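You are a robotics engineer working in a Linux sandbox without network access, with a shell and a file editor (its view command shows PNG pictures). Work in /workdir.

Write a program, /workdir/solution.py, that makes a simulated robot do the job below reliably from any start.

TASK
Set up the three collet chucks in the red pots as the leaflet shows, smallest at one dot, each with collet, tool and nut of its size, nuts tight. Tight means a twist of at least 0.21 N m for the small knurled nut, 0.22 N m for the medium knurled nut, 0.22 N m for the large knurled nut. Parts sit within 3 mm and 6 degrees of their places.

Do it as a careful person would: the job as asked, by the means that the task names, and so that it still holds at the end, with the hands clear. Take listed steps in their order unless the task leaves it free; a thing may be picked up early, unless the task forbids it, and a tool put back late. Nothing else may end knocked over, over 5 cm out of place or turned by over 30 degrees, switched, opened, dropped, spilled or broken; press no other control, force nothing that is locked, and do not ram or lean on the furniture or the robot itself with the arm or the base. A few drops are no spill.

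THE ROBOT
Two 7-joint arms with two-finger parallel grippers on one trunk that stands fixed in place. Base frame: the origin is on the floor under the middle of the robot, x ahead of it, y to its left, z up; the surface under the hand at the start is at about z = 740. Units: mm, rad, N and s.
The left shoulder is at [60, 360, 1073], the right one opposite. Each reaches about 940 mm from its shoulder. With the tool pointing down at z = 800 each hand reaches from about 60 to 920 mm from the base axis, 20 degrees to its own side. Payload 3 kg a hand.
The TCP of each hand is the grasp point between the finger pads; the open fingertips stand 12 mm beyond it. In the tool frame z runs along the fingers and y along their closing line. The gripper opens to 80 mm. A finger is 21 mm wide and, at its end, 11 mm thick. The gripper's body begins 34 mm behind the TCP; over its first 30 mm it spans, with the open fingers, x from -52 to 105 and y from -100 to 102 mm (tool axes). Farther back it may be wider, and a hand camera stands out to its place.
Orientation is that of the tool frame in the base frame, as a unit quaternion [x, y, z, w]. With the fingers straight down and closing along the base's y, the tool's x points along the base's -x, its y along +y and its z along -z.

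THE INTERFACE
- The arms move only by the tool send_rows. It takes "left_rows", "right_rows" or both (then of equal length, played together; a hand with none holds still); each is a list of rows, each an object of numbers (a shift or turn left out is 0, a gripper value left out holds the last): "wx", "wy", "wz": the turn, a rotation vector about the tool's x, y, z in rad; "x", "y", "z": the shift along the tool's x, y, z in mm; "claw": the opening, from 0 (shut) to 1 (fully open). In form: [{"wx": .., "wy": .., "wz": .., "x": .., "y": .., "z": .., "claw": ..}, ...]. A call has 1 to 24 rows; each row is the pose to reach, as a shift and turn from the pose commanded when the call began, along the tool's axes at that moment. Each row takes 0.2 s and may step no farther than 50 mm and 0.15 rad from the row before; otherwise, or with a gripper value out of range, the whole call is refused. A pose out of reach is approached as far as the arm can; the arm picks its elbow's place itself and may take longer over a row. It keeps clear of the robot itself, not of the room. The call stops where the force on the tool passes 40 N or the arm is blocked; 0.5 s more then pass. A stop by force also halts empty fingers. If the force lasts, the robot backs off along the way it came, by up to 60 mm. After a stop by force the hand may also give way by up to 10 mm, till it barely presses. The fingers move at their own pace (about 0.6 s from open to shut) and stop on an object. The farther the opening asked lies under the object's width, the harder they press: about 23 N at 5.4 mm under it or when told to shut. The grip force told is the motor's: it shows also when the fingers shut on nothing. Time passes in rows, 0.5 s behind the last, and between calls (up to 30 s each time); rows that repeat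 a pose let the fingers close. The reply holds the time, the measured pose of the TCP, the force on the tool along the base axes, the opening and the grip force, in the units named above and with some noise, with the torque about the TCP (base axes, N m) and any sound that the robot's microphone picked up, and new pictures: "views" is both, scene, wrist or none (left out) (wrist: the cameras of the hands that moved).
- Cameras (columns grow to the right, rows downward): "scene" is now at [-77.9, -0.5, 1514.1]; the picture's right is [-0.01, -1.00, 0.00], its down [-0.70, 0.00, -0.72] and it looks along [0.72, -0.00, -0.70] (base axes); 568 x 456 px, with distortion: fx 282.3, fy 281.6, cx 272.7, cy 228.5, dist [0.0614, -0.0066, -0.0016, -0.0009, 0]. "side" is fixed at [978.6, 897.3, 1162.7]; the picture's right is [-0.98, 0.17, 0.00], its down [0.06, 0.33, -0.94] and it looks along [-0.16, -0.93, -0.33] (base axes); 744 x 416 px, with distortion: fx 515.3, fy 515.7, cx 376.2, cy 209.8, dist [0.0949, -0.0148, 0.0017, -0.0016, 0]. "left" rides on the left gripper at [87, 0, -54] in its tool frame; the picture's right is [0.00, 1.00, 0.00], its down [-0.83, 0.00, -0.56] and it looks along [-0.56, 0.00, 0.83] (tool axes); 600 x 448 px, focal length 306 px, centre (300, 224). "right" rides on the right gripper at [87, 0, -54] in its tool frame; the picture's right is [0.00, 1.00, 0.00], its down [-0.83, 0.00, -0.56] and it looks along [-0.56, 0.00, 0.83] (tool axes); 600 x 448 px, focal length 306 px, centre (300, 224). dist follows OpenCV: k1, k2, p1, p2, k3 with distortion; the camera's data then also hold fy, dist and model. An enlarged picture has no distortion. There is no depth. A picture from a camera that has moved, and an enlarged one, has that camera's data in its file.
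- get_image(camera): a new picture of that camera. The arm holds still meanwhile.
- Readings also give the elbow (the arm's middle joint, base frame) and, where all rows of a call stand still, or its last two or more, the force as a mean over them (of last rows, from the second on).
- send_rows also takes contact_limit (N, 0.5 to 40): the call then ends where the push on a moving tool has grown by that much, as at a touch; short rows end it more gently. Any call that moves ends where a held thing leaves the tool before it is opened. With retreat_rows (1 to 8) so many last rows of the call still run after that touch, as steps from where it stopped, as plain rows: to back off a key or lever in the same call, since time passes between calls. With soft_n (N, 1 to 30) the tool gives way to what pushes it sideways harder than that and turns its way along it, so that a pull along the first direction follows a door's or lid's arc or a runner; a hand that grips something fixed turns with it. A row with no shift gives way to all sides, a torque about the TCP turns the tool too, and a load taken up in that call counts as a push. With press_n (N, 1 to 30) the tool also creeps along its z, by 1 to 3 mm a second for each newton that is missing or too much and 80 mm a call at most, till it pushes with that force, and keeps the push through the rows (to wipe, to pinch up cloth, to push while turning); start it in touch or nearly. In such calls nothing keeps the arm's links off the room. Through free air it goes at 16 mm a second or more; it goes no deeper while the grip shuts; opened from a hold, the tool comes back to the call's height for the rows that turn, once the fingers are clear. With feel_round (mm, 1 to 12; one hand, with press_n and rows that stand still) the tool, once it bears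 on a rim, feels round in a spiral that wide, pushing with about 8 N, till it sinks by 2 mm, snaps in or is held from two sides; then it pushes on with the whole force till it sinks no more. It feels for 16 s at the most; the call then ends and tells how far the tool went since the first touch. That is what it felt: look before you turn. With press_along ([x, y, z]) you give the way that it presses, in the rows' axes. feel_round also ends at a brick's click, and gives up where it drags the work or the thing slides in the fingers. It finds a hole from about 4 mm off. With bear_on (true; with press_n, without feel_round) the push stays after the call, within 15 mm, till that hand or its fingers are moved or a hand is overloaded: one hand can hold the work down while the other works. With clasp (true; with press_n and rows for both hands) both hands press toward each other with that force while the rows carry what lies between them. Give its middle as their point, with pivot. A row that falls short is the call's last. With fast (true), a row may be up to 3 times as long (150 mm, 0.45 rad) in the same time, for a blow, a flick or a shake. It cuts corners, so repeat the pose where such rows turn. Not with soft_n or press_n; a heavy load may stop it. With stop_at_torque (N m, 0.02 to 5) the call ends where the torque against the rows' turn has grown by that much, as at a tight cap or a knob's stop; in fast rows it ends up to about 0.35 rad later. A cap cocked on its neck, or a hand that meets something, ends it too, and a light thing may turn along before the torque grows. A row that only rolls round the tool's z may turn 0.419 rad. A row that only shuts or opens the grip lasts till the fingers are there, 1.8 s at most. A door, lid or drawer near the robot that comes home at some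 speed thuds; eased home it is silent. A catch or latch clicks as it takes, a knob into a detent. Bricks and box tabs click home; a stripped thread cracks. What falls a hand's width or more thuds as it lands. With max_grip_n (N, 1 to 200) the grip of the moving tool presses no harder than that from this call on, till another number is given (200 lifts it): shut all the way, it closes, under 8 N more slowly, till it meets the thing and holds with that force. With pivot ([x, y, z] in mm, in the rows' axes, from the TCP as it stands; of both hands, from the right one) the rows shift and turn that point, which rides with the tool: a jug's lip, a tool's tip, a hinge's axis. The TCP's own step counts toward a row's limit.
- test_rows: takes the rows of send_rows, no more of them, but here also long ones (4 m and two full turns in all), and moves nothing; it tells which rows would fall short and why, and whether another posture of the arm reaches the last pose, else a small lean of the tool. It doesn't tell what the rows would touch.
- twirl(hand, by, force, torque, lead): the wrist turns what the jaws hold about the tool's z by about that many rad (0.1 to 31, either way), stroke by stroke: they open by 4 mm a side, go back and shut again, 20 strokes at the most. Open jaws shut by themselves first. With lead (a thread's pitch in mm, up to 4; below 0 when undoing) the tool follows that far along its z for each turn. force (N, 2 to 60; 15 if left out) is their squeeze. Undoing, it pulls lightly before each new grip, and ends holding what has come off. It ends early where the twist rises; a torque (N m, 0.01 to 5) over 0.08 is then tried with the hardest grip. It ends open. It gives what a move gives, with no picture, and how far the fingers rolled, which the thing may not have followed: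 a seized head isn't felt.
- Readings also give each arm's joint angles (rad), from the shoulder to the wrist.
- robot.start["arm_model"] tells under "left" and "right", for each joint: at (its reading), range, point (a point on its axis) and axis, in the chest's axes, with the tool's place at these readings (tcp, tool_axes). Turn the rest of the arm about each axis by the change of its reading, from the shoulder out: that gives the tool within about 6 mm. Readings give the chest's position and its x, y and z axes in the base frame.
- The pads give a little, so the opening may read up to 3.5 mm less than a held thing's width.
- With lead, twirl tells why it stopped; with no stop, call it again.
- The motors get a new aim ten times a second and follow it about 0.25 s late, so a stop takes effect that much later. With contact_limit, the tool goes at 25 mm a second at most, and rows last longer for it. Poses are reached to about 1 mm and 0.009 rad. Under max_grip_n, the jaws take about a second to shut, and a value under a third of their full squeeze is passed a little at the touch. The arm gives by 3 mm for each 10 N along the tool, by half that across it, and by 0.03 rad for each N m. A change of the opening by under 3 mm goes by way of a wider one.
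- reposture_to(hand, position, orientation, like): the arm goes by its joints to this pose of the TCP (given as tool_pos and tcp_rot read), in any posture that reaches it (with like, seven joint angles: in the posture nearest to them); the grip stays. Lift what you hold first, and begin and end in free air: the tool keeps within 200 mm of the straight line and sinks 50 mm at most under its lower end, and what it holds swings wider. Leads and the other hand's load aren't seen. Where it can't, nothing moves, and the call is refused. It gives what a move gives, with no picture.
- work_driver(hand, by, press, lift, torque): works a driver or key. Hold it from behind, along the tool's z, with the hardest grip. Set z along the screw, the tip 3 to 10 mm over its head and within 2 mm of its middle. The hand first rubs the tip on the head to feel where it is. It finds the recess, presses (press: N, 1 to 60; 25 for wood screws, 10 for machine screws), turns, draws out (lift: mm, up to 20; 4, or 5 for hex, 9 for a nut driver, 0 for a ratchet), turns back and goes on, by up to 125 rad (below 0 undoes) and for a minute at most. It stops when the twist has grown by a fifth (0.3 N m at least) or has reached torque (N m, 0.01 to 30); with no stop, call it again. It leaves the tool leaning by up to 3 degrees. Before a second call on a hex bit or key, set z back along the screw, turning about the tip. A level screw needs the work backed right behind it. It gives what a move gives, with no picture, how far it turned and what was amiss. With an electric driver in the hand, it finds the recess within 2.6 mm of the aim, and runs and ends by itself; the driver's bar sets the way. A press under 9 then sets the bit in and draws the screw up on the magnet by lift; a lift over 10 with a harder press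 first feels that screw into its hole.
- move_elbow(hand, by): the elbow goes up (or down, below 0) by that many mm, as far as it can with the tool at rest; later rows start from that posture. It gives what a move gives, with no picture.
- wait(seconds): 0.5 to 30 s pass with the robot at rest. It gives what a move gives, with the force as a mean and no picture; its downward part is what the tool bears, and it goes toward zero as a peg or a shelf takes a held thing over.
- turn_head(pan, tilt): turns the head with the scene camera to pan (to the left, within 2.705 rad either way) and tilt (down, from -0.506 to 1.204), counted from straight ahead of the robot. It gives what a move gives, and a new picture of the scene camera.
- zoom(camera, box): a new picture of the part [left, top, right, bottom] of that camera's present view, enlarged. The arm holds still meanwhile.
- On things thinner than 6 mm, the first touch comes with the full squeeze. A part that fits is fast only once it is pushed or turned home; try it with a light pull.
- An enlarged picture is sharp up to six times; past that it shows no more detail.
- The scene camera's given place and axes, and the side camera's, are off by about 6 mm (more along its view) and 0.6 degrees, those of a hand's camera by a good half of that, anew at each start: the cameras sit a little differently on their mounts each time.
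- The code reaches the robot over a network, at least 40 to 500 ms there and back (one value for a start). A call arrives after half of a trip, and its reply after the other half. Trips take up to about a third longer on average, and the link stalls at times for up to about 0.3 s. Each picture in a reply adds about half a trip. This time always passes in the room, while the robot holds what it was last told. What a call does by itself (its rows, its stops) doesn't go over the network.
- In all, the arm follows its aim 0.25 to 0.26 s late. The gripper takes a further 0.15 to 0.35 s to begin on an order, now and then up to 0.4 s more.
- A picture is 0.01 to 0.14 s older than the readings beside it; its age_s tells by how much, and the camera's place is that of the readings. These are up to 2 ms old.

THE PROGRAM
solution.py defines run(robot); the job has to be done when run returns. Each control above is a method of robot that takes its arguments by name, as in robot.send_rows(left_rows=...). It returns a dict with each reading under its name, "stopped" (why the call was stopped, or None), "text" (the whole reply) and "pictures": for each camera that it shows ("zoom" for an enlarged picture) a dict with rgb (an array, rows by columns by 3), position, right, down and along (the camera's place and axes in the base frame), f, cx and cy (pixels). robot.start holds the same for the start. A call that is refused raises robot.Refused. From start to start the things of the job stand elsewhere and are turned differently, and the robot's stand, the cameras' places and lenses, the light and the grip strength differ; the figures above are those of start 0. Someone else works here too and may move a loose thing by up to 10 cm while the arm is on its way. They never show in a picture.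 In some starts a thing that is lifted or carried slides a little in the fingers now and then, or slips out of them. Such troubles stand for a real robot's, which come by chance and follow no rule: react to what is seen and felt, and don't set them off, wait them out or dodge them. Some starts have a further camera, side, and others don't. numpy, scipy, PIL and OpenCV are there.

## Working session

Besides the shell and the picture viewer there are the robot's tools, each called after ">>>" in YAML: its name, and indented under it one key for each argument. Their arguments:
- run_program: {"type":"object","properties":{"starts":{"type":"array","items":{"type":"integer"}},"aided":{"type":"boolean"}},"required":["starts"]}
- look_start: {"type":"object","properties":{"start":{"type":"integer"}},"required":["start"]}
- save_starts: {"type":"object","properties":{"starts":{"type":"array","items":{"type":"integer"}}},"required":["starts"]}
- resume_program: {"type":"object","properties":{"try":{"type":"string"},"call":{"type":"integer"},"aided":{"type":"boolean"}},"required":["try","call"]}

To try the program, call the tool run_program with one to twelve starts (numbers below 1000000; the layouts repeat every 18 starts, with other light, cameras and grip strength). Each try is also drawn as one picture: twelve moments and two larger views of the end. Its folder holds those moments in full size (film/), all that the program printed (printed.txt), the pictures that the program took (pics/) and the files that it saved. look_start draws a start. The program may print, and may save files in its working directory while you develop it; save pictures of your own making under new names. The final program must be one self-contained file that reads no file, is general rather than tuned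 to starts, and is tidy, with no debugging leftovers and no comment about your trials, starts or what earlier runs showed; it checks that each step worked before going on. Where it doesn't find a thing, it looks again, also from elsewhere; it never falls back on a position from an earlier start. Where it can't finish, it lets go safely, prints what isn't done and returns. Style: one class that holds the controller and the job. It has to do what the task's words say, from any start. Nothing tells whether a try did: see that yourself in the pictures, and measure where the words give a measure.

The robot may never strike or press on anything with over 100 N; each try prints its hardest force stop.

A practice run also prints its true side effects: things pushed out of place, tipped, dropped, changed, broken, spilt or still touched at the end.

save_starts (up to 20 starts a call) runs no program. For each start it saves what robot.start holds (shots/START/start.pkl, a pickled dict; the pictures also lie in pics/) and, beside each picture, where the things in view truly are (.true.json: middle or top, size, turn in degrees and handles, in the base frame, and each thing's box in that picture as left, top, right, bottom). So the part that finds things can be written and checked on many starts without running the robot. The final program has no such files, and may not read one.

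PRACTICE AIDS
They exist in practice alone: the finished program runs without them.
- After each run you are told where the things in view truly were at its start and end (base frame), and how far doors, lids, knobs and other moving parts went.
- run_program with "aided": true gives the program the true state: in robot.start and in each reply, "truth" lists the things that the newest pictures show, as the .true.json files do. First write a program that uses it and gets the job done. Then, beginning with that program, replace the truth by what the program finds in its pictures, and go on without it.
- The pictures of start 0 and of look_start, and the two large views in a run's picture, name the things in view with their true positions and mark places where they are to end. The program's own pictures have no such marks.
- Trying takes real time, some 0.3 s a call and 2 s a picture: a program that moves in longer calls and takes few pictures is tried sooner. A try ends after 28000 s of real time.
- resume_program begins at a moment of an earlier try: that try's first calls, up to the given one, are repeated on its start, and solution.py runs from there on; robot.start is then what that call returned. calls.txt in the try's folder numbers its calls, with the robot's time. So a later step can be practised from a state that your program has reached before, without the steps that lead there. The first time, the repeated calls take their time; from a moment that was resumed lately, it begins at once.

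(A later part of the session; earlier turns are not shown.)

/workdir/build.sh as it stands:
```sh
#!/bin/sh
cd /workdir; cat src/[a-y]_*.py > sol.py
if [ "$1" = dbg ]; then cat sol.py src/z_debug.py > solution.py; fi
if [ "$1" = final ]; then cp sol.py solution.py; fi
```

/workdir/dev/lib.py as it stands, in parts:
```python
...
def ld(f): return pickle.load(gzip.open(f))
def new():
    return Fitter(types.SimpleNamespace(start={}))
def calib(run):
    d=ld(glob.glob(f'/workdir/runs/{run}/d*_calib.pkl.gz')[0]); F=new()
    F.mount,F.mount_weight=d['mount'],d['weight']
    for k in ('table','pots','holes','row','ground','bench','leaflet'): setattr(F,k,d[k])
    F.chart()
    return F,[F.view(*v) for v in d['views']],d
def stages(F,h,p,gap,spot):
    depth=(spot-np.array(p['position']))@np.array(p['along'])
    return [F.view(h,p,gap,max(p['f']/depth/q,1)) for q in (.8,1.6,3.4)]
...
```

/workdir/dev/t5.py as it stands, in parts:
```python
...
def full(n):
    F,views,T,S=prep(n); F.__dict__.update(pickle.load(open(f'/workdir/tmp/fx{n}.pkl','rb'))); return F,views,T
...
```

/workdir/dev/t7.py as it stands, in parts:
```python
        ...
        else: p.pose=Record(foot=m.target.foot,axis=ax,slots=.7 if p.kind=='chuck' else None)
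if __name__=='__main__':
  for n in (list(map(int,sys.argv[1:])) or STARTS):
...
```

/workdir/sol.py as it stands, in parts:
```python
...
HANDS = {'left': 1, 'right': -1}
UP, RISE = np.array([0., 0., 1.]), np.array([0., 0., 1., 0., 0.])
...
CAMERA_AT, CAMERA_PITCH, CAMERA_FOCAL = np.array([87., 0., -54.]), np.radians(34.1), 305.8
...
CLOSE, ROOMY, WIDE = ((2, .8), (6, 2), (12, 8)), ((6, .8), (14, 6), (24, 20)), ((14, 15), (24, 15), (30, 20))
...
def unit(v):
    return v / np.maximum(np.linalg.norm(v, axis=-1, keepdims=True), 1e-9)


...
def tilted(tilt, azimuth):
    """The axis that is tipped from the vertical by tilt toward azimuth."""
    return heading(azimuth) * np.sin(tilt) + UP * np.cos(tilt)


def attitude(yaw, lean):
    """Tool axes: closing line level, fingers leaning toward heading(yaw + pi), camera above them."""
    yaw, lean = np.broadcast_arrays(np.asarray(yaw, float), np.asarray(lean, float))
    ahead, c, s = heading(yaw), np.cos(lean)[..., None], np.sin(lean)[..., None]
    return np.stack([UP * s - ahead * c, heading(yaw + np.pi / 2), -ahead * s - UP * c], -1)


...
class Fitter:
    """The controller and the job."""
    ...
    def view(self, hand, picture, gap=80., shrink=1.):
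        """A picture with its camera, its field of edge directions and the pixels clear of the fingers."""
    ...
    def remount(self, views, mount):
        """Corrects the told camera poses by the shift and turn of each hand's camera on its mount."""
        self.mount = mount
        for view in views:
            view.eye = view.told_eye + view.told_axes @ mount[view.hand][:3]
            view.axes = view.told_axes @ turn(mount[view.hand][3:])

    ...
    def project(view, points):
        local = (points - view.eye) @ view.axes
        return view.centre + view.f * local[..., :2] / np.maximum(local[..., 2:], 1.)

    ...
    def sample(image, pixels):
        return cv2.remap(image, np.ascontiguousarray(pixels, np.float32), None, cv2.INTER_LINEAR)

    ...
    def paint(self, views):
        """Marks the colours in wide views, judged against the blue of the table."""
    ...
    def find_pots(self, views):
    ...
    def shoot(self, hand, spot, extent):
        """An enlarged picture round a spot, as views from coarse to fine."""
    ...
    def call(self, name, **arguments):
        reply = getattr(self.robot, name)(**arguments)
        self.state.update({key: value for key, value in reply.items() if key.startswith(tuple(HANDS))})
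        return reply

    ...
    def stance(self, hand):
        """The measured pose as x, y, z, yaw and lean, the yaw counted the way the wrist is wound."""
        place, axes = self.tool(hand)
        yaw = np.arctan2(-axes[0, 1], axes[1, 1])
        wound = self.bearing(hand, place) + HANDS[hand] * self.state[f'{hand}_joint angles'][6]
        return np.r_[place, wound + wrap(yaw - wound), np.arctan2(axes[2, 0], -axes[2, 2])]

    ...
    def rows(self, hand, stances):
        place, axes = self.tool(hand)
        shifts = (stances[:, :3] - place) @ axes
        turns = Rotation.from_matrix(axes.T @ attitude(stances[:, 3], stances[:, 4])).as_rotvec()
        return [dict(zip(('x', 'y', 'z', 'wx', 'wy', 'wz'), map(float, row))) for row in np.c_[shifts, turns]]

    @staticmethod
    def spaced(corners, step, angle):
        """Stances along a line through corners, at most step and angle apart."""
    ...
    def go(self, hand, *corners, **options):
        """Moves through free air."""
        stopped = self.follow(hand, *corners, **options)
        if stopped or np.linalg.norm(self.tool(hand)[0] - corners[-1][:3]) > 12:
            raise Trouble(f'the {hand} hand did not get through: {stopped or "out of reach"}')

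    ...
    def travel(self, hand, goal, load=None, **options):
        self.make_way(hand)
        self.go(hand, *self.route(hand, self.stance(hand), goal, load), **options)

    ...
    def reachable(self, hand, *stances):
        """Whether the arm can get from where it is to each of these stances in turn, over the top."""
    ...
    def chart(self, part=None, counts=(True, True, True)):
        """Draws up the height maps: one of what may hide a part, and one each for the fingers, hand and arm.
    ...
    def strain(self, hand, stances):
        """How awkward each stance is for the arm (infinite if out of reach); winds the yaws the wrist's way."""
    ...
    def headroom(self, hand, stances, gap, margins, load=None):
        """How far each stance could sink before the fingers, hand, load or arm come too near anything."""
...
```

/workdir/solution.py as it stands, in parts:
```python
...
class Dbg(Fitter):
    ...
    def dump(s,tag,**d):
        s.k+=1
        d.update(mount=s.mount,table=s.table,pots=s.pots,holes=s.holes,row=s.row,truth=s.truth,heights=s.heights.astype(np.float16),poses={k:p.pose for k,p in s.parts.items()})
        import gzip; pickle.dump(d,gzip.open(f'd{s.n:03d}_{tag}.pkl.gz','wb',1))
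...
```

View /workdir/tmp/a.png

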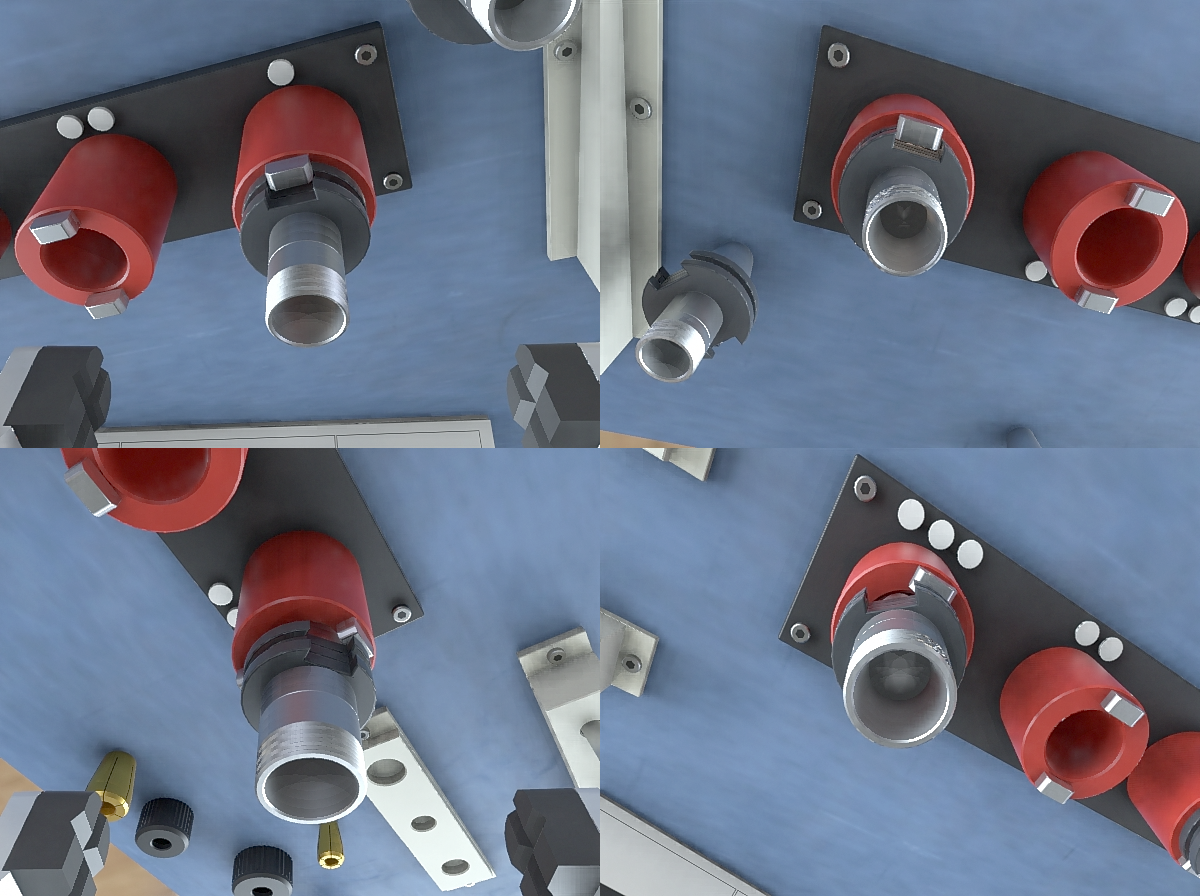

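```bash
cd /workdir/dev && export OMP_NUM_THREADS=1 && cat > u2.py <<'E'
from lib import *
def dotsBA(run,verbose=True):
    F,V,d=calib(run); F.table=740.; F.remount(V,F.mount); F.paint(V[:12]); F.find_pots(V[:12])
    views=V[12:]
    for f in sorted(glob.glob(f'/workdir/runs/{run}/d*_insp*')):
        e=ld(f)
        if abs(e['spot'][0]-F.pots[1][0])<30 and abs(e['spot'][1]-F.pots[1][1])<130: views+=[F.view(*s) for s in e['shots']]
    P=np.round(F.pots,-1); al=unit(P[2]-P[0])
    D=np.array([[*(P[i]+al*o+(-33,0)),749] for i in range(3) for o in ([0],[-6.5,6.5],[-13,0,13])[i]])
    obs=[]
    for vi,v in enumerate(views):
        g=v.rgb.min(2).astype(np.float32)
        for k,p in enumerate(D):
            u=F.project(v,p); sight=p-v.eye; dep=sight@v.axes[:,2]
            # rectified patch
            s=np.arange(-9,9.01,.1); X,Y=np.meshgrid(s,s); Q=p+np.stack([X,Y,0*X],-1)
            uv=F.project(v,Q)
            if uv.min()<0 or (uv[...,0]>599).any() or (uv[...,1]>447).any(): continue
            im=F.sample(g,uv); lo=np.percentile(im,20); hi=np.median(im[70:110,70:110])
            if hi<lo+50: continue
            n,lab=cv2.connectedComponents((im>(lo+hi)/2).astype(np.uint8)); m=lab==lab[90,90]
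            if lab[90,90]==0: continue
            a=m.sum()*.01; c=np.array([X[m].mean(),Y[m].mean()]); rr=np.hypot(X[m]-c[0],Y[m]-c[1]).max()
            if a<70 or rr>np.sqrt(a/np.pi)+.5: continue
            obs.append((vi,k,*F.project(v,p+np.r_[c,0]),a))
    obs=np.array(obs); sc=np.repeat([1.,.002],3)
    def res(x,prior=True):
        F.remount(views,dict(zip(HANDS,x[:12].reshape(2,6)*sc))); Q=D+np.c_[x[12:24].reshape(6,2),np.full(6,x[24])]
        r=[(F.project(views[int(o[0])],Q[int(o[1])])-o[2:4])*np.linalg.norm(Q[int(o[1])]-views[int(o[0])].eye)/views[int(o[0])].f for o in obs]
        return np.r_[np.ravel(r),.02*x[:12]] if prior else np.array(r)
    x=least_squares(res,np.zeros(25),loss='cauchy',f_scale=.3).x; r=res(x,False)
    if verbose:
        print(run,len(obs),'area',obs[:,4].mean(),'rms',np.sqrt((r**2).mean()),'dz',x[24],*[m*[1,1,1,57,57,57] for m in F.mount.values()]); print(x[12:24])
        print(' '.join(f'{i}{views[i].hand[0]}{r[obs[:,0]==i].mean(0).round(1)}' for i in range(len(views)) if (obs[:,0]==i).any()))
    return F,views,V
if __name__=='__main__':
    for run in sys.argv[1:]: dotsBA(run)
E
timeout 500 python3 u2.py 012_start1 012_start3 012_start9
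```

```text
012_start1 106 area 105.33150943396225 rms 0.2133763138205502 dz 0.5612832197754241 [-2.98 -2.75 -2.4   0.49  0.46  0.25] [-4.25 -0.8   1.19  1.09  0.72 -0.09]
[-1.23  0.07 -1.22  1.15 -1.19 -0.87 -1.17  2.16 -1.12  0.12 -1.11 -1.89]
0r[-0.1  0.1] 1r[-0.1 -0.1] 2r[0.2 0.5] 3r[0.1 0. ] 4l[-0.  -0.2] 5l[-0.8 -0.2] 6l[-0.  -0.2] 7l[0.1 0.1] 8l[0.1 0.1] 10l[ 0.1 -0.1] 11l[ 0.3 -0.1] 12l[-0.  -0.2] 13l[-0.2  0.2] 15l[-0.2  0. ] 16l[-0.2  0. ] 17l[-0.2  0.1] 18l[ 0.4 -0.3] 19l[-0.  -0.1] 20l[0.3 0. ] 21l[-0.   0.1] 22l[-0.  -0.1] 23l[-0.2 -0.1] 24l[-0.   0.2] 25l[-0.1 -0. ] 27l[-0.1 -0.3] 28l[0.1 0.1] 31l[-0.  -0.3] 32l[0.1 0.1] 35l[ 0.1 -0. ] 36l[0.2 0.1] 37l[ 0.1 -0.1] 39l[-0.  -0.5] 40l[-0.1  0.2] 43l[-0.  0.] 44l[0.2 0. ] 45l[-0.1  0. ] 46l[0.3 0.4] 49l[-0.3  0.2] 50l[0.  0.2]
012_start3 113 area 106.19654867256637 rms 0.2029048496342257 dz -5.546317254111856 [ 0.76 -4.46  6.59  0.16  0.17  0.24] [ 1.78 -6.45 -2.55  0.12 -0.51 -0.32]
[-1.01  0.29 -0.97  1.33 -0.97 -0.76 -0.96  2.29 -0.95  0.27 -0.94 -1.75]
1r[-0.3  0.1] 2r[ 0.1 -0. ] 3r[-0.1 -1.9] 4l[0.1 0.2] 5l[-0.   0.2] 7l[ 0.  -0.1] 9l[-0.1 -0. ] 10l[-0.1 -0. ] 11l[ 0.1 -0. ] 13l[-0.   0.1] 14l[ 0.  -0.1] 17l[-0.2 -0.1] 18l[-0.   0.1] 19l[-0.2 -0.1] 21l[-0.1  0.3] 22l[-0.  -0.2] 23l[0.1 0.1] 25l[ 0.2 -0. ] 26l[ 0.1 -0.1] 27l[0.1 0.1] 29l[0.1 0. ] 30l[-0.2 -0.1] 31l[-0.1  0.1] 33l[-0.2 -0.4] 34l[-0.  0.] 35l[-0.1  0.2] 37l[-0.  -0.3] 38l[-0.1  0.1] 39l[ 0.1 -0.2] 41l[0. 0.] 42l[-0.1  0. ] 43l[-0.2  0.1] 44l[ 0.2 -0.1] 45l[ 0.2 -0.1] 46l[-0.  -0.1] 47l[-0.1  0. ] 48l[ 0.2 -0. ] 49l[-0.   0.1] 50l[ 0.  -0.2] 51l[ 0.  -0.1] 52l[ 0.2 -0.1] 53l[-0.   0.2] 54l[0.  0.2]
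012_start9 99 area 105.49333333333331 rms 0.2522578177222309 dz -4.702214442469451 [-1.5  -1.63 -0.54  1.28  0.48  0.4 ] [ 3.14 -2.93  2.45  0.14  0.12  0.07]
[-0.95 -0.53 -0.99  0.52 -0.97 -1.53 -1.06  1.5  -1.06 -0.52 -1.   -2.51]
1r[-0.1  0.3] 2r[ 0.1 -0. ] 3r[-0.1  0.4] 4l[ 0.8 -0.1] 5l[-0.5 -1.6] 7l[-0.1  0. ] 9l[0.3 0.1] 10l[-0.2  0. ] 11l[ 0.1 -0.1] 12r[0.1 0.2] 15r[ 0.  -0.4] 16r[ 0.1 -0. ] 19r[0.2 0.1] 20r[0.3 0.3] 23r[0.  0.1] 24l[-0.1  0.1] 25l[ 0.1 -1.5] 26r[-0.1 -0. ] 29r[-0.  -0.1] 30r[0. 0.] 33r[ 0. -0.] 34r[ 0. -0.] 37r[0. 0.] 38r[-0.   0.1] 41r[ 0.1 -0.1] 42r[ 0.1 -0.2] 43r[-0.   0.4] 45r[-0.2 -0.1] 46r[-0.   0.2] 48r[0.3 0.3] 49r[-0.1 -0. ] 50r[ 0.2 -0.2] 53r[-0.1 -0. ] 54r[-0.   0.1] 57r[-0.1 -0.1]
```

```bash
cd /workdir && cat > dev/e7.py <<'E'

def run(robot):
    np.set_printoptions(linewidth=200,suppress=True,precision=2)
    F=Fitter(robot); h='right'
    F.go('left',F.stance('left')+RISE*60); F.go('right',F.stance('right')+RISE*60)
    for st in [(600,-100,1000,0,0),(550,0,1000,2.5,0),(650,100,1000,-1,0.2),(600,-200,1020,1,0),(600,-200,1000,1,0),(450,-300,1000,3,0)]:
        st=np.array(st,float); F.travel(h,st)
        e=lambda: (F.stance(h)-st)*[1,1,1,1000,1000]
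        o=[e()]; j=[np.array(F.state[h+'_joint angles'])]
        for i in range(3):
            F.call('wait',seconds=.5); o.append(e()); j.append(np.array(F.state[h+'_joint angles']))
        print(st,*o,(j[-1]-j[0])*1000)
        F.go(h,st); print('    again',e()); F.call('wait',seconds=.5); print('    ',e())
E
cat sol.py dev/e7.py > solution.py
```

```text
(no output)
```

>>> run_program:
  starts: [3]

```text
start 3: the program ran to its end; ended at 68 s after 40 calls; force stops 0; side effects: none; picture: runs/013_start3/film.png
truly, at the start (base frame, mm): small collet chuck middle [749.0, 29.0, 791.0], turned -92.0 degrees; small gold collet middle [632.0, -239.0, 754.0], turned -29.0 degrees; black twist drill middle [710.0, -336.0, 778.0], turned -90.0 degrees; medium collet chuck middle [801.0, 163.0, 791.0], turned 19.0 degrees; medium gold collet middle [658.0, -335.0, 756.0], turned -157.0 degrees; silver edge finder middle [710.0, -224.0, 780.0], turned -50.0 degrees; large collet chuck middle [576.0, 151.0, 791.0], turned 87.0 degrees; large gold collet middle [719.0, -142.0, 757.0], turned 166.0 degrees; grey spot drill middle [710.0, -280.0, 781.0], turned -10.0 degrees; small knurled nut middle [518.0, -388.0, 751.0], turned -79.0 degrees; medium knurled nut middle [485.0, -61.0, 751.0], turned 178.0 degrees; large knurled nut middle [532.0, -313.0, 751.0], turned -70.0 degrees; leaflet middle [984.0, 31.0, 873.0], turned -94.0 degrees
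truly, at the end (base frame, mm): small collet chuck middle [749.0, 29.0, 791.0], turned -92.0 degrees; small gold collet middle [632.0, -239.0, 754.0], turned -29.0 degrees; black twist drill middle [710.0, -336.0, 778.0], turned -90.0 degrees; medium collet chuck middle [801.0, 163.0, 791.0], turned 19.0 degrees; medium gold collet middle [658.0, -335.0, 756.0], turned -157.0 degrees; silver edge finder middle [710.0, -224.0, 780.0], turned -50.0 degrees; large collet chuck middle [576.0, 151.0, 791.0], turned 87.0 degrees; large gold collet middle [719.0, -142.0, 757.0], turned 166.0 degrees; grey spot drill middle [710.0, -280.0, 781.0], turned -10.0 degrees; small knurled nut middle [518.0, -388.0, 751.0], turned -79.0 degrees; medium knurled nut middle [485.0, -61.0, 751.0], turned 178.0 degrees; large knurled nut middle [532.0, -313.0, 751.0], turned -70.0 degrees
[ 600. -100. 1000.    0.    0.] [-0.5 -1.4 -0.1  0.   0. ] [-0.4 -1.7  0.   0.   0. ] [-0.4 -1.7 -0.1  0.   0. ] [-0.4 -1.7 -0.1  0.   0. ] [ 0. -2.  0.  1.  0.  0. -2.]
    again [-0.2 -0.2  0.   0.   0. ]
     [-0.2 -0.2 -0.1  0.   0. ]
[ 550.     0.  1000.     2.5    0. ] [ 1.   -0.2  -0.2  -3.17 -1.9 ] [ 1.   -0.1  -0.2  -3.17 -1.9 ] [ 1.   -0.1  -0.2  -3.17 -1.9 ] [ 1.   -0.1  -0.2  -3.17 -1.9 ] [0. 0. 0. 0. 0. 0. 0.]
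    again [ 0.    0.2   0.8   6.95 -1.9 ]
     [ 0.    0.2   0.8   5.05 -1.9 ]
[ 650.   100.  1000.    -1.     0.2] [-0.9   0.1   0.5   4.42  2.61] [-0.9   0.1   0.6   7.12  2.53] [-1.    0.1   0.6   7.12  2.53] [-0.9   0.1   0.6   7.12  2.53] [ 0.  0.  0.  0.  0.  0. -2.]
    again [-0.1   1.   -0.4  -1.77  2.49]
     [-0.2   0.9  -0.5  -1.77  2.49]
[ 600. -200. 1020.    1.    0.] [-0.1   0.    1.3  -1.14  2.87] [-0.1   0.2   1.2  -1.14  2.87] [-0.1   0.2   1.2  -1.14  2.87] [-0.1   0.2   1.2  -1.14  2.87] [ 0.  0.  0.  0. -1.  0.  2.]
    again [-0.1   0.2   0.   -1.15 -4.47]
     [ 0.    0.2   0.1  -1.15 -4.47]
[ 600. -200. 1000.    1.    0.] [-0.1  -0.7   0.7  -1.15 -3.51] [-0.3  -0.7   0.7  -1.15 -4.47] [-0.3  -0.7   0.7  -1.15 -4.47] [-0.3  -0.7   0.7  -1.15 -4.47] [ 0. -2.  0.  0.  2.  0.  0.]
    again [ 0.9   0.5  -0.3  -1.16  9.73]
     [ 0.9   0.4  -0.2  -1.16  9.73]
[ 450. -300. 1000.    3.    0.] [-0.4  -1.   -2.5   1.55  3.85] [-0.3  -0.9  -2.5  -0.45  3.85] [-0.3  -0.9  -2.5  -0.45  3.85] [-0.3  -0.9  -2.5  -0.45  3.85] [ 0.  0.  0. -2.  0.  0.  2.]
    again [-0.5   0.3   0.   -0.45  3.85]
     [-0.4   0.3   0.   -0.45  3.85]
```

```bash
cd /workdir/dev && export OMP_NUM_THREADS=1 && sed -i "s/f'{i}{views\[i\].hand\[0\]}{r\[obs\[:,0\]==i\].mean(0).round(1)}' for i in range(len(views)) if (obs\[:,0\]==i).any()/f'{i}{views[i].hand[0]}:{views[i].picture[\"age_s\"]}:{np.linalg.norm(r[obs[:,0]==i].mean(0)):.1f}' for i in range(len(views)) if (obs[:,0]==i).any() and (i<8 or np.linalg.norm(r[obs[:,0]==i].mean(0))>.35)/" u2.py && timeout 500 python3 u2.py 012_start1 012_start3 012_start9 012_start4; sed -n 30,64p ../runs/012_start9/calls.txt | tr '\n' ';'
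```

```text
012_start1 106 area 105.33150943396225 rms 0.2133763138205502 dz 0.5612832197754241 [-2.98 -2.75 -2.4   0.49  0.46  0.25] [-4.25 -0.8   1.19  1.09  0.72 -0.09]
[-1.23  0.07 -1.22  1.15 -1.19 -0.87 -1.17  2.16 -1.12  0.12 -1.11 -1.89]
0r:0.025:0.2 1r:0.031:0.2 2r:0.029:0.5 3r:0.027:0.1 4l:0.032:0.2 5l:0.047:0.8 6l:0.042:0.2 7l:0.023:0.2 18l:0.041:0.5 39l:0.049:0.5 46l:0.045:0.5 49l:0.038:0.4
012_start3 113 area 106.19654867256637 rms 0.2029048496342257 dz -5.546317254111856 [ 0.76 -4.46  6.59  0.16  0.17  0.24] [ 1.78 -6.45 -2.55  0.12 -0.51 -0.32]
[-1.01  0.29 -0.97  1.33 -0.97 -0.76 -0.96  2.29 -0.95  0.27 -0.94 -1.75]
1r:0.016:0.3 2r:0.02:0.1 3r:0.04:1.9 4l:0.025:0.2 5l:0.029:0.2 7l:0.034:0.1 21l:0.023:0.4 33l:0.043:0.4
012_start9 99 area 105.49333333333331 rms 0.2522578177222309 dz -4.702214442469451 [-1.5  -1.63 -0.54  1.28  0.48  0.4 ] [ 3.14 -2.93  2.45  0.14  0.12  0.07]
[-0.95 -0.53 -0.99  0.52 -0.97 -1.53 -1.06  1.5  -1.06 -0.52 -1.   -2.51]
1r:0.044:0.3 2r:0.022:0.1 3r:0.021:0.4 4l:0.033:0.8 5l:0.037:1.7 7l:0.036:0.1 15r:0.021:0.4 20r:0.033:0.4 25l:0.019:1.5 43r:0.026:0.4 48r:0.028:0.4
012_start4 21 area 111.41952380952382 rms 0.32127891331009173 dz 2.8424278799006326 [ 1.68  0.78  2.73  0.36  0.23 -0.14] [-2.55 -2.61  0.57 -0.42  0.33  0.28]
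[-1.67  0.41 -1.23  1.13 -1.14 -0.9  -0.78  2.18 -0.71  0.09 -0.56 -1.67]
1r:0.025:0.1 2r:0.019:0.0 3r:0.014:0.2 4l:0.042:0.0 5l:0.049:2.0 7l:0.018:0.0
30 50.1 s get_image;31 65.2 s test_rows;32 69.2 s send_rows;33 69.2 s get_image;34 69.5 s test_rows;35 72.5 s send_rows;36 75.3 s send_rows;37 75.4 s get_image;38 75.7 s test_rows;39 78.0 s send_rows;40 78.1 s get_image;41 78.4 s test_rows;42 78.5 s test_rows;43 80.3 s send_rows;44 80.4 s get_image;45 85.6 s send_rows;46 85.7 s test_rows;47 89.9 s send_rows;48 90.0 s get_image;49 90.3 s test_rows;50 93.3 s send_rows;51 96.1 s send_rows;52 96.1 s get_image;53 96.4 s test_rows;54 98.2 s send_rows;55 98.3 s get_image;56 98.5 s test_rows;57 101.9 s send_rows;58 105.1 s send_rows;59 105.2 s get_image;60 106.7 s test_rows;61 109.9 s send_rows;62 110.0 s zoom;63 110.2 s test_rows;64 113.3 s send_rows;
```

```bash
cd /workdir && cat > dev/e8.py <<'E'

import pickle,gzip
def run(robot):
    F=Fitter(robot); out=[]
    F.ground[:,int((860-150)/2):]=265; F.chart()
    F.go('left',F.stance('left')+RISE*60); F.go('right',F.stance('right')+RISE*60)
    spot=np.array([550,100,770.]); F.ground[:]=np.maximum(F.ground,110); F.chart()
    for h in ('left',):
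        for i,yaw in enumerate([0,2.5,-1,1,-2.5,.5,3.1,-1.7,1.7,-.5,2.1,-2.1]):
            for lean in ((0,) if i%3 else (.3,)):
                eye=spot+230*tilted(.55-lean,yaw+np.pi); st=np.array([np.r_[eye-attitude(yaw,lean)@CAMERA_AT,yaw,lean]])
                if not np.isfinite(F.strain(h,st)[0]) or F.headroom(h,st,80.,WIDE)[0]<0 or not F.reachable(h,st[0]): print('skip',yaw); continue
                F.travel(h,st[0])
                a=F.shoot(h,spot,110)[0].picture; F.call('wait',seconds=1.); b=F.shoot(h,spot,110)[0].picture
                out.append((h,st[0],a,b,F.state[h+'_joint angles']))
    pickle.dump(out,gzip.open('out.pkl.gz','wb',1))
E
cat sol.py dev/e8.py > solution.py
```

```text
(no output)
```

>>> run_program:
  starts: [9]

```text
start 9: the program ran to its end; ended at 46 s after 41 calls; force stops 0; side effects: none; picture: runs/014_start9/film.png
truly, at the start (base frame, mm): small collet chuck middle [580.0, 476.0, 791.0], turned 127.0 degrees; small gold collet middle [514.0, -182.0, 754.0], turned -147.0 degrees; black twist drill middle [660.0, -236.0, 778.0], turned -90.0 degrees; medium collet chuck middle [706.0, 444.0, 791.0], turned 26.0 degrees; medium gold collet middle [601.0, -265.0, 756.0], turned -164.0 degrees; silver edge finder middle [660.0, -124.0, 780.0], turned -50.0 degrees; large collet chuck middle [469.0, 449.0, 791.0], turned -92.0 degrees; large gold collet middle [495.0, -114.0, 757.0], turned 148.0 degrees; grey spot drill middle [660.0, -180.0, 781.0], turned -10.0 degrees; small knurled nut middle [404.0, -310.0, 751.0], turned -168.0 degrees; medium knurled nut middle [393.0, 58.0, 751.0], turned 92.0 degrees; large knurled nut middle [408.0, -207.0, 751.0], turned 34.0 degrees; leaflet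 middle [911.0, 46.0, 873.0], turned -79.0 degrees
truly, at the end (base frame, mm): small collet chuck middle [580.0, 476.0, 791.0], turned 127.0 degrees; small gold collet middle [514.0, -182.0, 754.0], turned -147.0 degrees; black twist drill middle [660.0, -236.0, 778.0], turned -90.0 degrees; medium collet chuck middle [706.0, 444.0, 791.0], turned 26.0 degrees; medium gold collet middle [601.0, -265.0, 756.0], turned -164.0 degrees; silver edge finder middle [660.0, -124.0, 780.0], turned -50.0 degrees; large collet chuck middle [469.0, 449.0, 791.0], turned -92.0 degrees; large gold collet middle [495.0, -114.0, 757.0], turned 148.0 degrees; grey spot drill middle [660.0, -180.0, 781.0], turned -10.0 degrees; small knurled nut middle [404.0, -310.0, 751.0], turned -168.0 degrees; medium knurled nut middle [393.0, 58.0, 751.0], turned 92.0 degrees; large knurled nut middle [408.0, -207.0, 751.0], turned 34.0 degrees; leaflet middle [911.0, 46.0, 873.0], turned -79.0 degrees
skip 2.5
skip -2.5
skip 3.1
skip 1.7
skip 2.1
```

```bash
cd /workdir/dev && export OMP_NUM_THREADS=1 && cat > u3.py <<'E'
from lib import *
out=ld('/workdir/runs/014_start9/out.pkl.gz'); F=new()
D=np.array([[536,y,749.] for y in (189.5,107,92,24.5,9.5,-5.5)])
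def blobs(v):
    g=v.rgb.min(2).astype(np.float32); o={}
    for k,p in enumerate(D):
        s=np.arange(-10,10.01,.1); X,Y=np.meshgrid(s,s); uv=F.project(v,p+np.stack([X,Y,0*X],-1))
        if uv.min()<0 or (uv[...,0]>599).any() or (uv[...,1]>447).any(): continue
        im=F.sample(g,uv); lo=np.percentile(im,20); hi=np.median(im[80:120,80:120])
        if hi<lo+50: continue
        n,lab=cv2.connectedComponents((im>(lo+hi)/2).astype(np.uint8)); m=lab==lab[100,100]
        a=m.sum()*.01; c=np.array([X[m].mean(),Y[m].mean()]); rr=np.hypot(X[m]-c[0],Y[m]-c[1]).max()
        if lab[100,100] and a>70 and rr<np.sqrt(a/np.pi)+.5: o[k]=p[:2]+c
    return o
F.mount['left']=np.array([-1.5,-1.63,-5,1.28/57,.48/57,.4/57])*[1,1,1,.5,.5,1]
for h,st,a,b,j in out:
    A,B=blobs(F.view(h,a)),blobs(F.view(h,b)); ks=A.keys()&B.keys()
    print(st,a['age_s'],np.subtract(a['position'],b['position']),np.subtract(a['along'],b['along'])*1000,[(A[k]-B[k]).round(2) for k in ks][:2],[(B[k]-D[k,:2]).round(1) for k in B][:3])
E
python3 u3.py
```

```text
[560.25 100.   915.55   0.     0.3 ] 0.02 [ 0.  -0.2  0. ] [-0.1  0.   0. ] [array([-0.07, -0.04]), array([-0.06, -0.01])] [array([-0.4, -1.4]), array([-0.8, -1.1]), array([-0.8, -1. ])]
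[532.05 127.95 912.08  -1.     0.  ] 0.037 [0.  0.1 0. ] [-0.1 -0.3  0.2] [array([-0.06,  0.  ]), array([-0.09,  0.04])] [array([-1.2, -1.8]), array([-1.6, -1.2]), array([-1.8, -0.2])]
[555.54 108.63 915.55   1.     0.3 ] 0.043 [ 0.3  0.1 -0.2] [-0.7  0.3 -0.1] [array([-0.22,  0.01]), array([-0.27,  0.  ])] [array([ 0.2, -1.7]), array([-0.1, -0.9]), array([-0.1, -0.8])]
[520.85  84.07 912.08   0.5    0.  ] 0.038 [0. 0. 0.] [ 0.6 -0.2  0.2] [array([-0.02, -0.03]), array([ 0.01, -0.06])] [array([ 0.3, -1.3]), array([ 0.1, -0.9]), array([ 0. , -0.9])]
[554.28 132.94 912.08  -1.7    0.  ] 0.041 [ 0.1  0.1 -0.1] [-0.8  0.1  0. ] [array([0.03, 0.01]), array([-0.02, -0.04])] [array([-1.9, -0. ]), array([-1.9,  0.2]), array([-1.8,  0.4])]
[559.    95.08 915.55  -0.5    0.3 ] 0.024 [-0.1 -0.2  0.1] [0.2 0.6 0. ] [array([-0.04,  0.04]), array([-0.05, -0.1 ])] [array([-0.9, -1.4]), array([-1.3, -1.1]), array([-1.4, -1. ])]
[566.77 128.67 912.08  -2.1    0.  ] 0.022 [ 0.1 -0.1  0. ] [-0.4  0.   0.2] [array([-0.05, -0.13])] [array([-2.1,  0.6])]
```

```bash
cd /workdir/dev && export OMP_NUM_THREADS=1 && python3 - <<'E'
s=open('u2.py').read()
s=s.replace("x=least_squares(res,np.zeros(25),loss='cauchy',f_scale=.3).x","x=least_squares(res,np.zeros(25)).x")
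s=s.replace('''{views[i].picture["age_s"]}''','''{np.arctan2(-views[i].axes[0,0],views[i].axes[1,0]):.1f}/{np.degrees(np.arccos(-views[i].axes[2,2]))-34:.0f}''').replace(">.35)",">.3 or i%5==0)")
s=s.replace("np.r_[np.ravel(r),.02*x[:12]]","np.r_[np.ravel(r),.02*x[:12],x[24]*3]").replace("(-33,0)","(-34,0)").replace("[-6.5,6.5],[-13,0,13]","[-7.5,7.5],[-15,0,15]")
open('u2.py','w').write(s)
E
timeout 500 python3 u2.py 012_start1 012_start3 012_start9 012_start4
```

```text
012_start1 111 area 104.60711711711711 rms 0.1988179560601554 dz -0.00012216060429967137 [-2.91 -3.12 -1.91  0.48  0.44  0.24] [-3.45  2.35  0.46  1.72  0.51 -0.08]
[-0.2  -0.01 -0.19  0.11 -0.15  0.09 -0.16  0.12 -0.11  0.05 -0.09  0.09]
0r:1.3/-2:0.3 1r:-2.6/-2:0.2 2r:0.8/-2:0.5 3r:-2.6/-1:0.1 4l:-0.5/-1:0.2 5l:-3.1/-0:0.6 6l:-3.1/-0:0.2 7l:-0.0/-0:0.2 9l:-2.9/-0:0.4 10l:-2.1/-0:0.2 11l:0.5/0:0.3 15l:0.3/-0:0.2 18l:-2.4/-0:0.6 20l:0.5/-0:0.3 25l:-2.6/-0:0.0 30l:-2.6/-0:0.3 31l:-0.0/-0:0.3 35l:0.3/-0:0.1 39l:0.3/-0:0.5 40l:0.3/-0:0.3 45l:-2.3/-0:0.0 46l:-0.8/-0:0.5 49l:-0.8/-0:0.4 50l:-0.8/-0:0.2
012_start3 116 area 105.28198275862067 rms 0.1879262956601575 dz -0.0011654940285141587 [ 0.87 -1.4   1.98  0.17  0.15  0.25] [ 1.81 -2.14 -6.94  0.43 -0.51 -0.44]
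[-0.14  0.26 -0.01  0.36 -0.04  0.26 -0.06  0.38 -0.02  0.32  0.    0.28]
1r:0.3/-0:0.5 2r:-0.5/0:0.1 3r:2.6/-0:1.2 4l:-0.5/0:0.2 5l:-3.1/0:0.4 7l:-0.5/0:0.1 10l:-1.3/-0:0.1 21l:0.3/0:0.4 25l:0.3/0:0.2 28l:-2.4/0:0.4 30l:0.3/0:0.3 33l:0.3/0:0.4 35l:-2.4/0:0.3 45l:0.3/-0:0.3 50l:0.3/-0:0.3
012_start9 103 area 104.8431067961165 rms 0.2299646257637126 dz -0.002323458780572378 [ 0.48 -0.32 -5.57  0.97  0.09  0.16] [ 2.76 -0.89 -1.89  0.03  0.19  0.08]
[-0.19 -0.59 -0.24 -0.53 -0.22 -0.6  -0.35 -0.64 -0.29 -0.6  -0.24 -0.57]
1r:0.3/0:0.3 2r:-0.5/-0:0.1 3r:-0.8/1:0.5 4l:-0.5/-1:0.4 5l:3.1/-0:1.0 7l:-0.3/-1:0.1 10l:0.8/-1:0.3 12r:0.5/0:0.3 15r:0.5/0:0.5 20r:0.5/0:0.5 24l:0.8/-1:0.4 25l:-1.8/-1:1.0 30r:-0.3/0:0.1 43r:2.3/0:0.6 45r:-0.5/1:0.3 48r:2.4/1:0.7 50r:-0.3/1:0.4
012_start4 22 area 111.32363636363635 rms 0.1687013645780817 dz 0.00019265638392978204 [ 4.11 -1.37  6.12  0.3  -0.4  -0.28] [-2.5  -3.08  2.73 -0.18  0.24  0.33]
[-0.7   0.16 -0.33 -0.12 -0.28 -0.15  0.03 -0.14 -0.05 -0.26  0.07 -0.3 ]
1r:0.3/0:0.1 2r:-0.5/1:0.0 3r:2.4/1:0.5 4l:-0.5/-0:0.0 5l:-3.1/0:0.5 7l:-0.8/-0:0.1
```

```bash
cd /workdir/dev && export OMP_NUM_THREADS=1 && cat >> u3.py <<'E'
V=[F.view(h,b) for h,st,a,b,j in out]; obs=[(i,k,F.project(v,np.r_[c,749])) for i,v in enumerate(V) for k,c in blobs(v).items()]
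def res(x):
    F.remount(V,{'left':x[:6]*np.repeat([1,.002],3),'right':np.zeros(6)}); Q=D+np.c_[x[6:].reshape(6,2),np.zeros(6)]
    return np.r_[np.ravel([(F.project(V[i],Q[k])-u)*np.linalg.norm(Q[k]-V[i].eye)/V[i].f for i,k,u in obs]),.005*x[:6]]
f=least_squares(res,np.zeros(18)); r=f.fun[:-6].reshape(-1,2); print(F.mount['left']*[1,1,1,57,57,57],f.x[6:])
for i in range(len(V)): print(out[i][1][3:],r[[o[0]==i for o in obs]].ravel(),out[i][4])
print(out[0][2]['right'],out[0][2]['position'])
E
python3 u3.py | tail -9
```

```text
[  2.    -1.65 -27.09   0.35  -0.3    0.51] [-1.34  6.93 -2.08  0.46 -2.18 -0.78 -2.73 -6.16 -2.89 -7.41 -2.94 -8.64]
[0.  0.3] [-0.14 -0.05 -0.1  -0.13 -0.15 -0.1  -0.13 -0.08 -0.18 -0.12 -0.14 -0.01] [0.141, 0.403, 0.325, 1.927, 0.005, 1.101, 0.457]
[-1.  0.] [-0.04  0.08  0.02  0.16  0.09  0.12  0.    0.09  0.03  0.11] [0.028, 0.188, 0.428, 2.302, -0.126, 0.672, -0.452]
[1.  0.3] [ 0.12  0.27  0.01  0.12  0.01  0.1  -0.04  0.09  0.    0.09] [0.15, 0.274, 0.258, 2.152, 0.321, 0.799, 1.166]
[0.5 0. ] [ 0.04 -0.01  0.07 -0.04  0.06 -0.03  0.01 -0.09 -0.03 -0.12  0.01 -0.17] [0.284, 0.209, 0.255, 2.26, -0.084, 0.684, 1.096]
[-1.7  0. ] [-0.06 -0.19 -0.12 -0.12 -0.1  -0.09] [-0.086, 0.248, 0.517, 2.236, -0.188, 0.696, -1.14]
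[-0.5  0.3] [-0.03  0.04  0.08  0.02  0.07  0.07  0.21 -0.02  0.28  0.06] [0.178, 0.426, 0.342, 1.888, -0.154, 1.155, 0.099]
[-2.1  0. ] [ 0.16 -0.05] [-0.126, 0.298, 0.559, 2.178, -0.232, 0.726, -1.513]
[0. 1. 0.] [492.9  99.  990.9]
```

```bash
cd /workdir && python3 - <<'E'
p='src/e_move.py'; s=open(p).read()
s=s.replace('''.as_rotvec()
        return [dict''','''.as_rotvec()
        for before, vector in zip(turns, turns[1:]):
            if np.linalg.norm(vector - before) > np.pi:
                vector -= 2 * np.pi * unit(vector)
        return [dict''')
open(p,'w').write(s)
E
./build.sh; cat > dev/e8.py <<'E'

import pickle,gzip
def run(robot):
    F=Fitter(robot); out=[]
    F.ground[:,int((860-150)/2):]=265; F.chart()
    F.go('left',F.stance('left')+RISE*60); F.go('right',F.stance('right')+RISE*60)
    spot=np.array([550,100,770.]); F.ground[:]=np.maximum(F.ground,70); F.chart()
    for h in ('left','right'):
        for i,yaw in enumerate([0,2.5,-1,1,-2.5,.5,3.1,-1.7,1.5,-.5,2.1,-2.1,.2,-3,-.2,2.8]):
                lean=(.3,0,0,-.25,0)[i%5]
                eye=spot+(230,260,200)[i%3]*tilted((.55,.3)[i%2]-lean,yaw+np.pi); st=np.array([np.r_[eye-attitude(yaw,lean)@CAMERA_AT,yaw,lean]])
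                if not np.isfinite(F.strain(h,st)[0]): print('strain',h,yaw); continue
                if F.headroom(h,st,80.,WIDE)[0]<0: print('room',h,yaw); continue
                if not F.reachable(h,st[0]): print('reach',h,yaw); continue
                F.travel(h,st[0])
                a=F.shoot(h,spot,110)[0].picture; F.call('wait',seconds=1.); b=F.shoot(h,spot,110)[0].picture
                out.append((h,st[0],a,b,F.state[h+'_joint angles']))
    pickle.dump(out,gzip.open('out.pkl.gz','wb',1))
E
cat sol.py dev/e8.py > solution.py
```

```text
(no output)
```

>>> run_program:
  starts: [9]

```text
start 9: the program ran to its end; ended at 219 s after 155 calls; force stops 0; side effects: none; picture: runs/015_start9/film.png
truly, at the start (base frame, mm): small collet chuck middle [580.0, 476.0, 791.0], turned 127.0 degrees; small gold collet middle [514.0, -182.0, 754.0], turned -147.0 degrees; black twist drill middle [660.0, -236.0, 778.0], turned -90.0 degrees; medium collet chuck middle [706.0, 444.0, 791.0], turned 26.0 degrees; medium gold collet middle [601.0, -265.0, 756.0], turned -164.0 degrees; silver edge finder middle [660.0, -124.0, 780.0], turned -50.0 degrees; large collet chuck middle [469.0, 449.0, 791.0], turned -92.0 degrees; large gold collet middle [495.0, -114.0, 757.0], turned 148.0 degrees; grey spot drill middle [660.0, -180.0, 781.0], turned -10.0 degrees; small knurled nut middle [404.0, -310.0, 751.0], turned -168.0 degrees; medium knurled nut middle [393.0, 58.0, 751.0], turned 92.0 degrees; large knurled nut middle [408.0, -207.0, 751.0], turned 34.0 degrees; leaflet middle [911.0, 46.0, 873.0], turned -79.0 degrees
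truly, at the end (base frame, mm): small collet chuck middle [580.0, 476.0, 791.0], turned 127.0 degrees; small gold collet middle [514.0, -182.0, 754.0], turned -147.0 degrees; black twist drill middle [660.0, -236.0, 778.0], turned -90.0 degrees; medium collet chuck middle [706.0, 444.0, 791.0], turned 26.0 degrees; medium gold collet middle [601.0, -265.0, 756.0], turned -164.0 degrees; silver edge finder middle [660.0, -124.0, 780.0], turned -50.0 degrees; large collet chuck middle [469.0, 449.0, 791.0], turned -92.0 degrees; large gold collet middle [495.0, -114.0, 757.0], turned 148.0 degrees; grey spot drill middle [660.0, -180.0, 781.0], turned -10.0 degrees; small knurled nut middle [404.0, -310.0, 751.0], turned -168.0 degrees; medium knurled nut middle [393.0, 58.0, 751.0], turned 92.0 degrees; large knurled nut middle [408.0, -207.0, 751.0], turned 34.0 degrees; leaflet middle [911.0, 46.0, 873.0], turned -79.0 degrees
strain left 1.5
strain left 2.1
strain left 2.8
strain right 0.5
strain right -1.7
```

```bash
cd /workdir/dev && export OMP_NUM_THREADS=1 && python3 - <<'E'
s=open('u3.py').read()
s=s.replace('014_start9','015_start9').replace("(189.5,107,92,24.5,9.5,-5.5)","(189.4,106.9,91.9,24.4,9.4,-5.6)")
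s=s[:s.index("F.mount['left']=")]+'''
F.mount['left']=np.array([.5,-.3,-5,.6/57,.1/57,.2/57]); F.mount['right']=np.array([2.76,-.89,-1.9,0,.2/57,0])
V=[F.view(h,b) for h,st,a,b,j in out]; obs=[(i,k,F.project(v,np.r_[c,749])) for i,v in enumerate(V) for k,c in blobs(v).items()]
dif=[]
for h,st,a,b,j in out:
    A,B=blobs(F.view(h,a)),blobs(F.view(h,b)); dif.append(np.mean([A[k]-B[k] for k in A.keys()&B.keys()] or [np.zeros(2)],0))
def res(x):
    F.remount(V,dict(zip(HANDS,x[:12].reshape(2,6)*np.repeat([1,.002],3)))); Q=D+np.c_[x[12:].reshape(6,2),np.zeros(6)]
    return np.r_[np.ravel([(F.project(V[i],Q[k])-u)*np.linalg.norm(Q[k]-V[i].eye)/V[i].f for i,k,u in obs]),.005*x[:12]]
f=least_squares(res,np.zeros(24)); r=f.fun[:-12].reshape(-1,2); print(*[m*[1,1,1,57,57,57] for m in F.mount.values()],f.x[12:])
for i in range(len(V)):
    m=[o[0]==i for o in obs]
    if any(m): print(out[i][0][0],out[i][1][3:],sum(m),r[m].mean(0),r[m].std(0),'now-later',dif[i],np.array(out[i][4]))
pickle.dump(F.mount,open('/workdir/tmp/mount9.pkl','wb'))
'''
open('u3.py','w').write(s)
E
python3 u3.py
```

```text
[ 0.68 -0.59 -6.12  0.85  0.06 -0.02] [ 3.16 -2.82 -1.93 -0.51  0.12  0.17] [-0.23 -0.12 -0.2   0.02 -0.07  0.01 -0.3  -0.04 -0.14 -0.14 -0.08 -0.19]
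l [0.  0.3] 6 [-0.29  0.63] [0.14 0.17] now-later [-0.1   0.08] [0.14 0.4  0.33 1.93 0.01 1.1  0.46]
l [-1.  0.] 5 [ 0.45 -0.4 ] [0.3  0.34] now-later [ 0.02 -0.01] [ 0.08  0.28  0.38  2.26 -0.18  0.63 -0.41]
l [ 1.   -0.25] 2 [-0.69 -0.41] [0.04 0.04] now-later [0.01 0.01] [ 0.59  0.21 -0.01  2.18 -0.36  0.79  1.84]
l [-2.5  0. ] 1 [ 0.01 -0.21] [0. 0.] now-later [-0.04 -0.  ] [ 0.02  0.27  0.4   2.1  -0.15  0.79 -1.98]
l [0.5 0.3] 6 [-0.39  0.53] [0.14 0.11] now-later [0.04 0.01] [ 0.35  0.47 -0.01  1.87  0.26  1.03  0.68]
l [-1.7  0. ] 4 [0.21 0.02] [0.17 0.29] now-later [ 0.   -0.04] [ 0.12  0.18  0.39  2.15 -0.09  0.83 -1.13]
l [-0.5  0. ] 5 [ 0.5  -0.09] [0.17 0.22] now-later [-0.01 -0.07] [ 0.25  0.25  0.24  2.12 -0.08  0.78  0.04]
l [0.2 0. ] 4 [-0.12 -0.13] [0.08 0.23] now-later [0.03 0.03] [ 0.33  0.18  0.2   2.29 -0.06  0.67  0.76]
l [-3.   -0.25] 1 [ 0.04 -1.33] [0. 0.] now-later [0. 0.] [-0.17  0.42  0.64  1.87 -0.11  1.14 -2.48]
l [-0.2  0. ] 4 [ 0.1  -0.46] [0.2 0.1] now-later [-0.04 -0.  ] [ 0.36  0.26  0.13  2.26 -0.06  0.63  0.34]
r [0.  0.3] 6 [0.07 0.4 ] [0.21 0.22] now-later [-0.  0.] [ 0.73  0.7  -0.05  1.41  0.23  1.27  0.59]
r [-1.  0.] 4 [-0.14 -0.12] [0.22 0.26] now-later [ 0.16 -0.1 ] [ 1.07  0.63 -0.34  1.7   0.26  0.86  1.62]
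r [ 1.   -0.25] 1 [ 0.16 -1.  ] [0. 0.] now-later [ 0.06 -0.1 ] [ 0.61  0.37  0.13  2.01  0.03  0.51 -0.3 ]
r [3.78 0.  ] 1 [-0.21 -0.74] [0. 0.] now-later [ 0. -0.] [ 0.35  0.75  0.54  1.42 -0.41  1.09 -2.82]
r [ 1.5  -0.25] 2 [ 0.28 -0.66] [0.06 0.03] now-later [-0.09  0.02] [ 0.43  0.48  0.27  2.    0.13  0.51 -0.96]
r [-0.5  0. ] 6 [-0.38 -0.36] [0.06 0.14] now-later [-0.   -0.05] [ 0.98  0.55 -0.29  1.67  0.19  0.94  1.11]
r [2.1 0.3] 2 [0.3  0.51] [0.09 0.03] now-later [-0.01 -0.08] [ 0.78  0.56  0.06  1.59 -0.35  1.11 -1.09]
r [4.18 0.  ] 2 [-0.09 -0.3 ] [0.1 0.1] now-later [ 0.03 -0.06] [ 0.28  0.55  0.51  1.83 -0.34  0.85 -3.23]
r [0.2 0. ] 5 [-0.21 -0.25] [0.09 0.09] now-later [-0.05  0.03] [ 0.92  0.48 -0.15  1.84  0.1   0.84  0.52]
r [ 3.28 -0.25] 1 [ 0.55 -1.1 ] [0. 0.] now-later [0.02 0.09] [ 0.4   0.79  0.44  1.22 -0.16  1.4  -2.48]
r [-0.2  0. ] 6 [ 0.02 -0.12] [0.08 0.09] now-later [0.03 0.06] [ 1.02  0.58 -0.27  1.76  0.2   0.83  0.85]
r [2.8 0.3] 6 [0.33 1.01] [0.24 0.14] now-later [-0.02  0.  ] [ 0.77  0.43  0.13  1.91 -0.5   0.77 -1.55]
```

```bash
cd /workdir/dev && export OMP_NUM_THREADS=1 && sed -i 's/Q=D+np.c_\[x\[12:\].reshape(6,2),np.zeros(6)\]/Q=D+np.c_[x[12:24].reshape(6,2),np.full(6,x[24])]/; s/least_squares(res,np.zeros(24))/least_squares(res,np.zeros(25))/' u3.py && python3 u3.py | cut -c1-150 | sed 's/now-later.*//'
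```

```text
[ 1.1   0.51 -8.28  0.79 -0.01 -0.04] [ 2.89  0.09 -3.48 -0.14  0.2   0.09] [-0.26 -0.22 -0.24  0.04 -0.16  0.05 -0.05  0.27 -0.02  0.34  0.02  0.33  
l [0.  0.3] 6 [-0.24  0.11] [0.07 0.1 ] 
l [-1.  0.] 5 [ 0.39 -0.16] [0.14 0.25] 
l [ 1.   -0.25] 2 [-0.72  0.62] [0.02 0.05] 
l [-2.5  0. ] 1 [-0.   -0.17] [0. 0.] 
l [0.5 0.3] 6 [-0.42 -0.17] [0.08 0.09] 
l [-1.7  0. ] 4 [ 0.22 -0.01] [0.07 0.16] 
l [-0.5  0. ] 5 [0.54 0.09] [0.1  0.17] 
l [0.2 0. ] 4 [-0.13  0.25] [0.1  0.12] 
l [-3.   -0.25] 1 [-0.19 -0.64] [0. 0.] 
l [-0.2  0. ] 4 [ 0.18 -0.14] [0.01 0.05] 
r [0.  0.3] 6 [ 0.08 -0.18] [0.1  0.16] 
r [-1.  0.] 4 [-0.28  0.09] [0.15 0.08] 
r [ 1.   -0.25] 1 [ 0.33 -0.03] [0. 0.] 
r [3.78 0.  ] 1 [-0.28 -0.04] [0. 0.] 
r [ 1.5  -0.25] 2 [0.27 0.16] [0.01 0.03] 
r [-0.5  0. ] 6 [-0.25 -0.23] [0.08 0.09] 
r [2.1 0.3] 2 [0.21 0.25] [0.03 0.06] 
r [4.18 0.  ] 2 [-0.08 -0.17] [0.01 0.08] 
r [0.2 0. ] 5 [-0.11 -0.  ] [0.04 0.08] 
r [ 3.28 -0.25] 1 [0.27 0.07] [0. 0.] 
r [-0.2  0. ] 6 [ 0.07 -0.05] [0.05 0.07] 
r [2.8 0.3] 6 [0.19 0.33] [0.2  0.12] 
```

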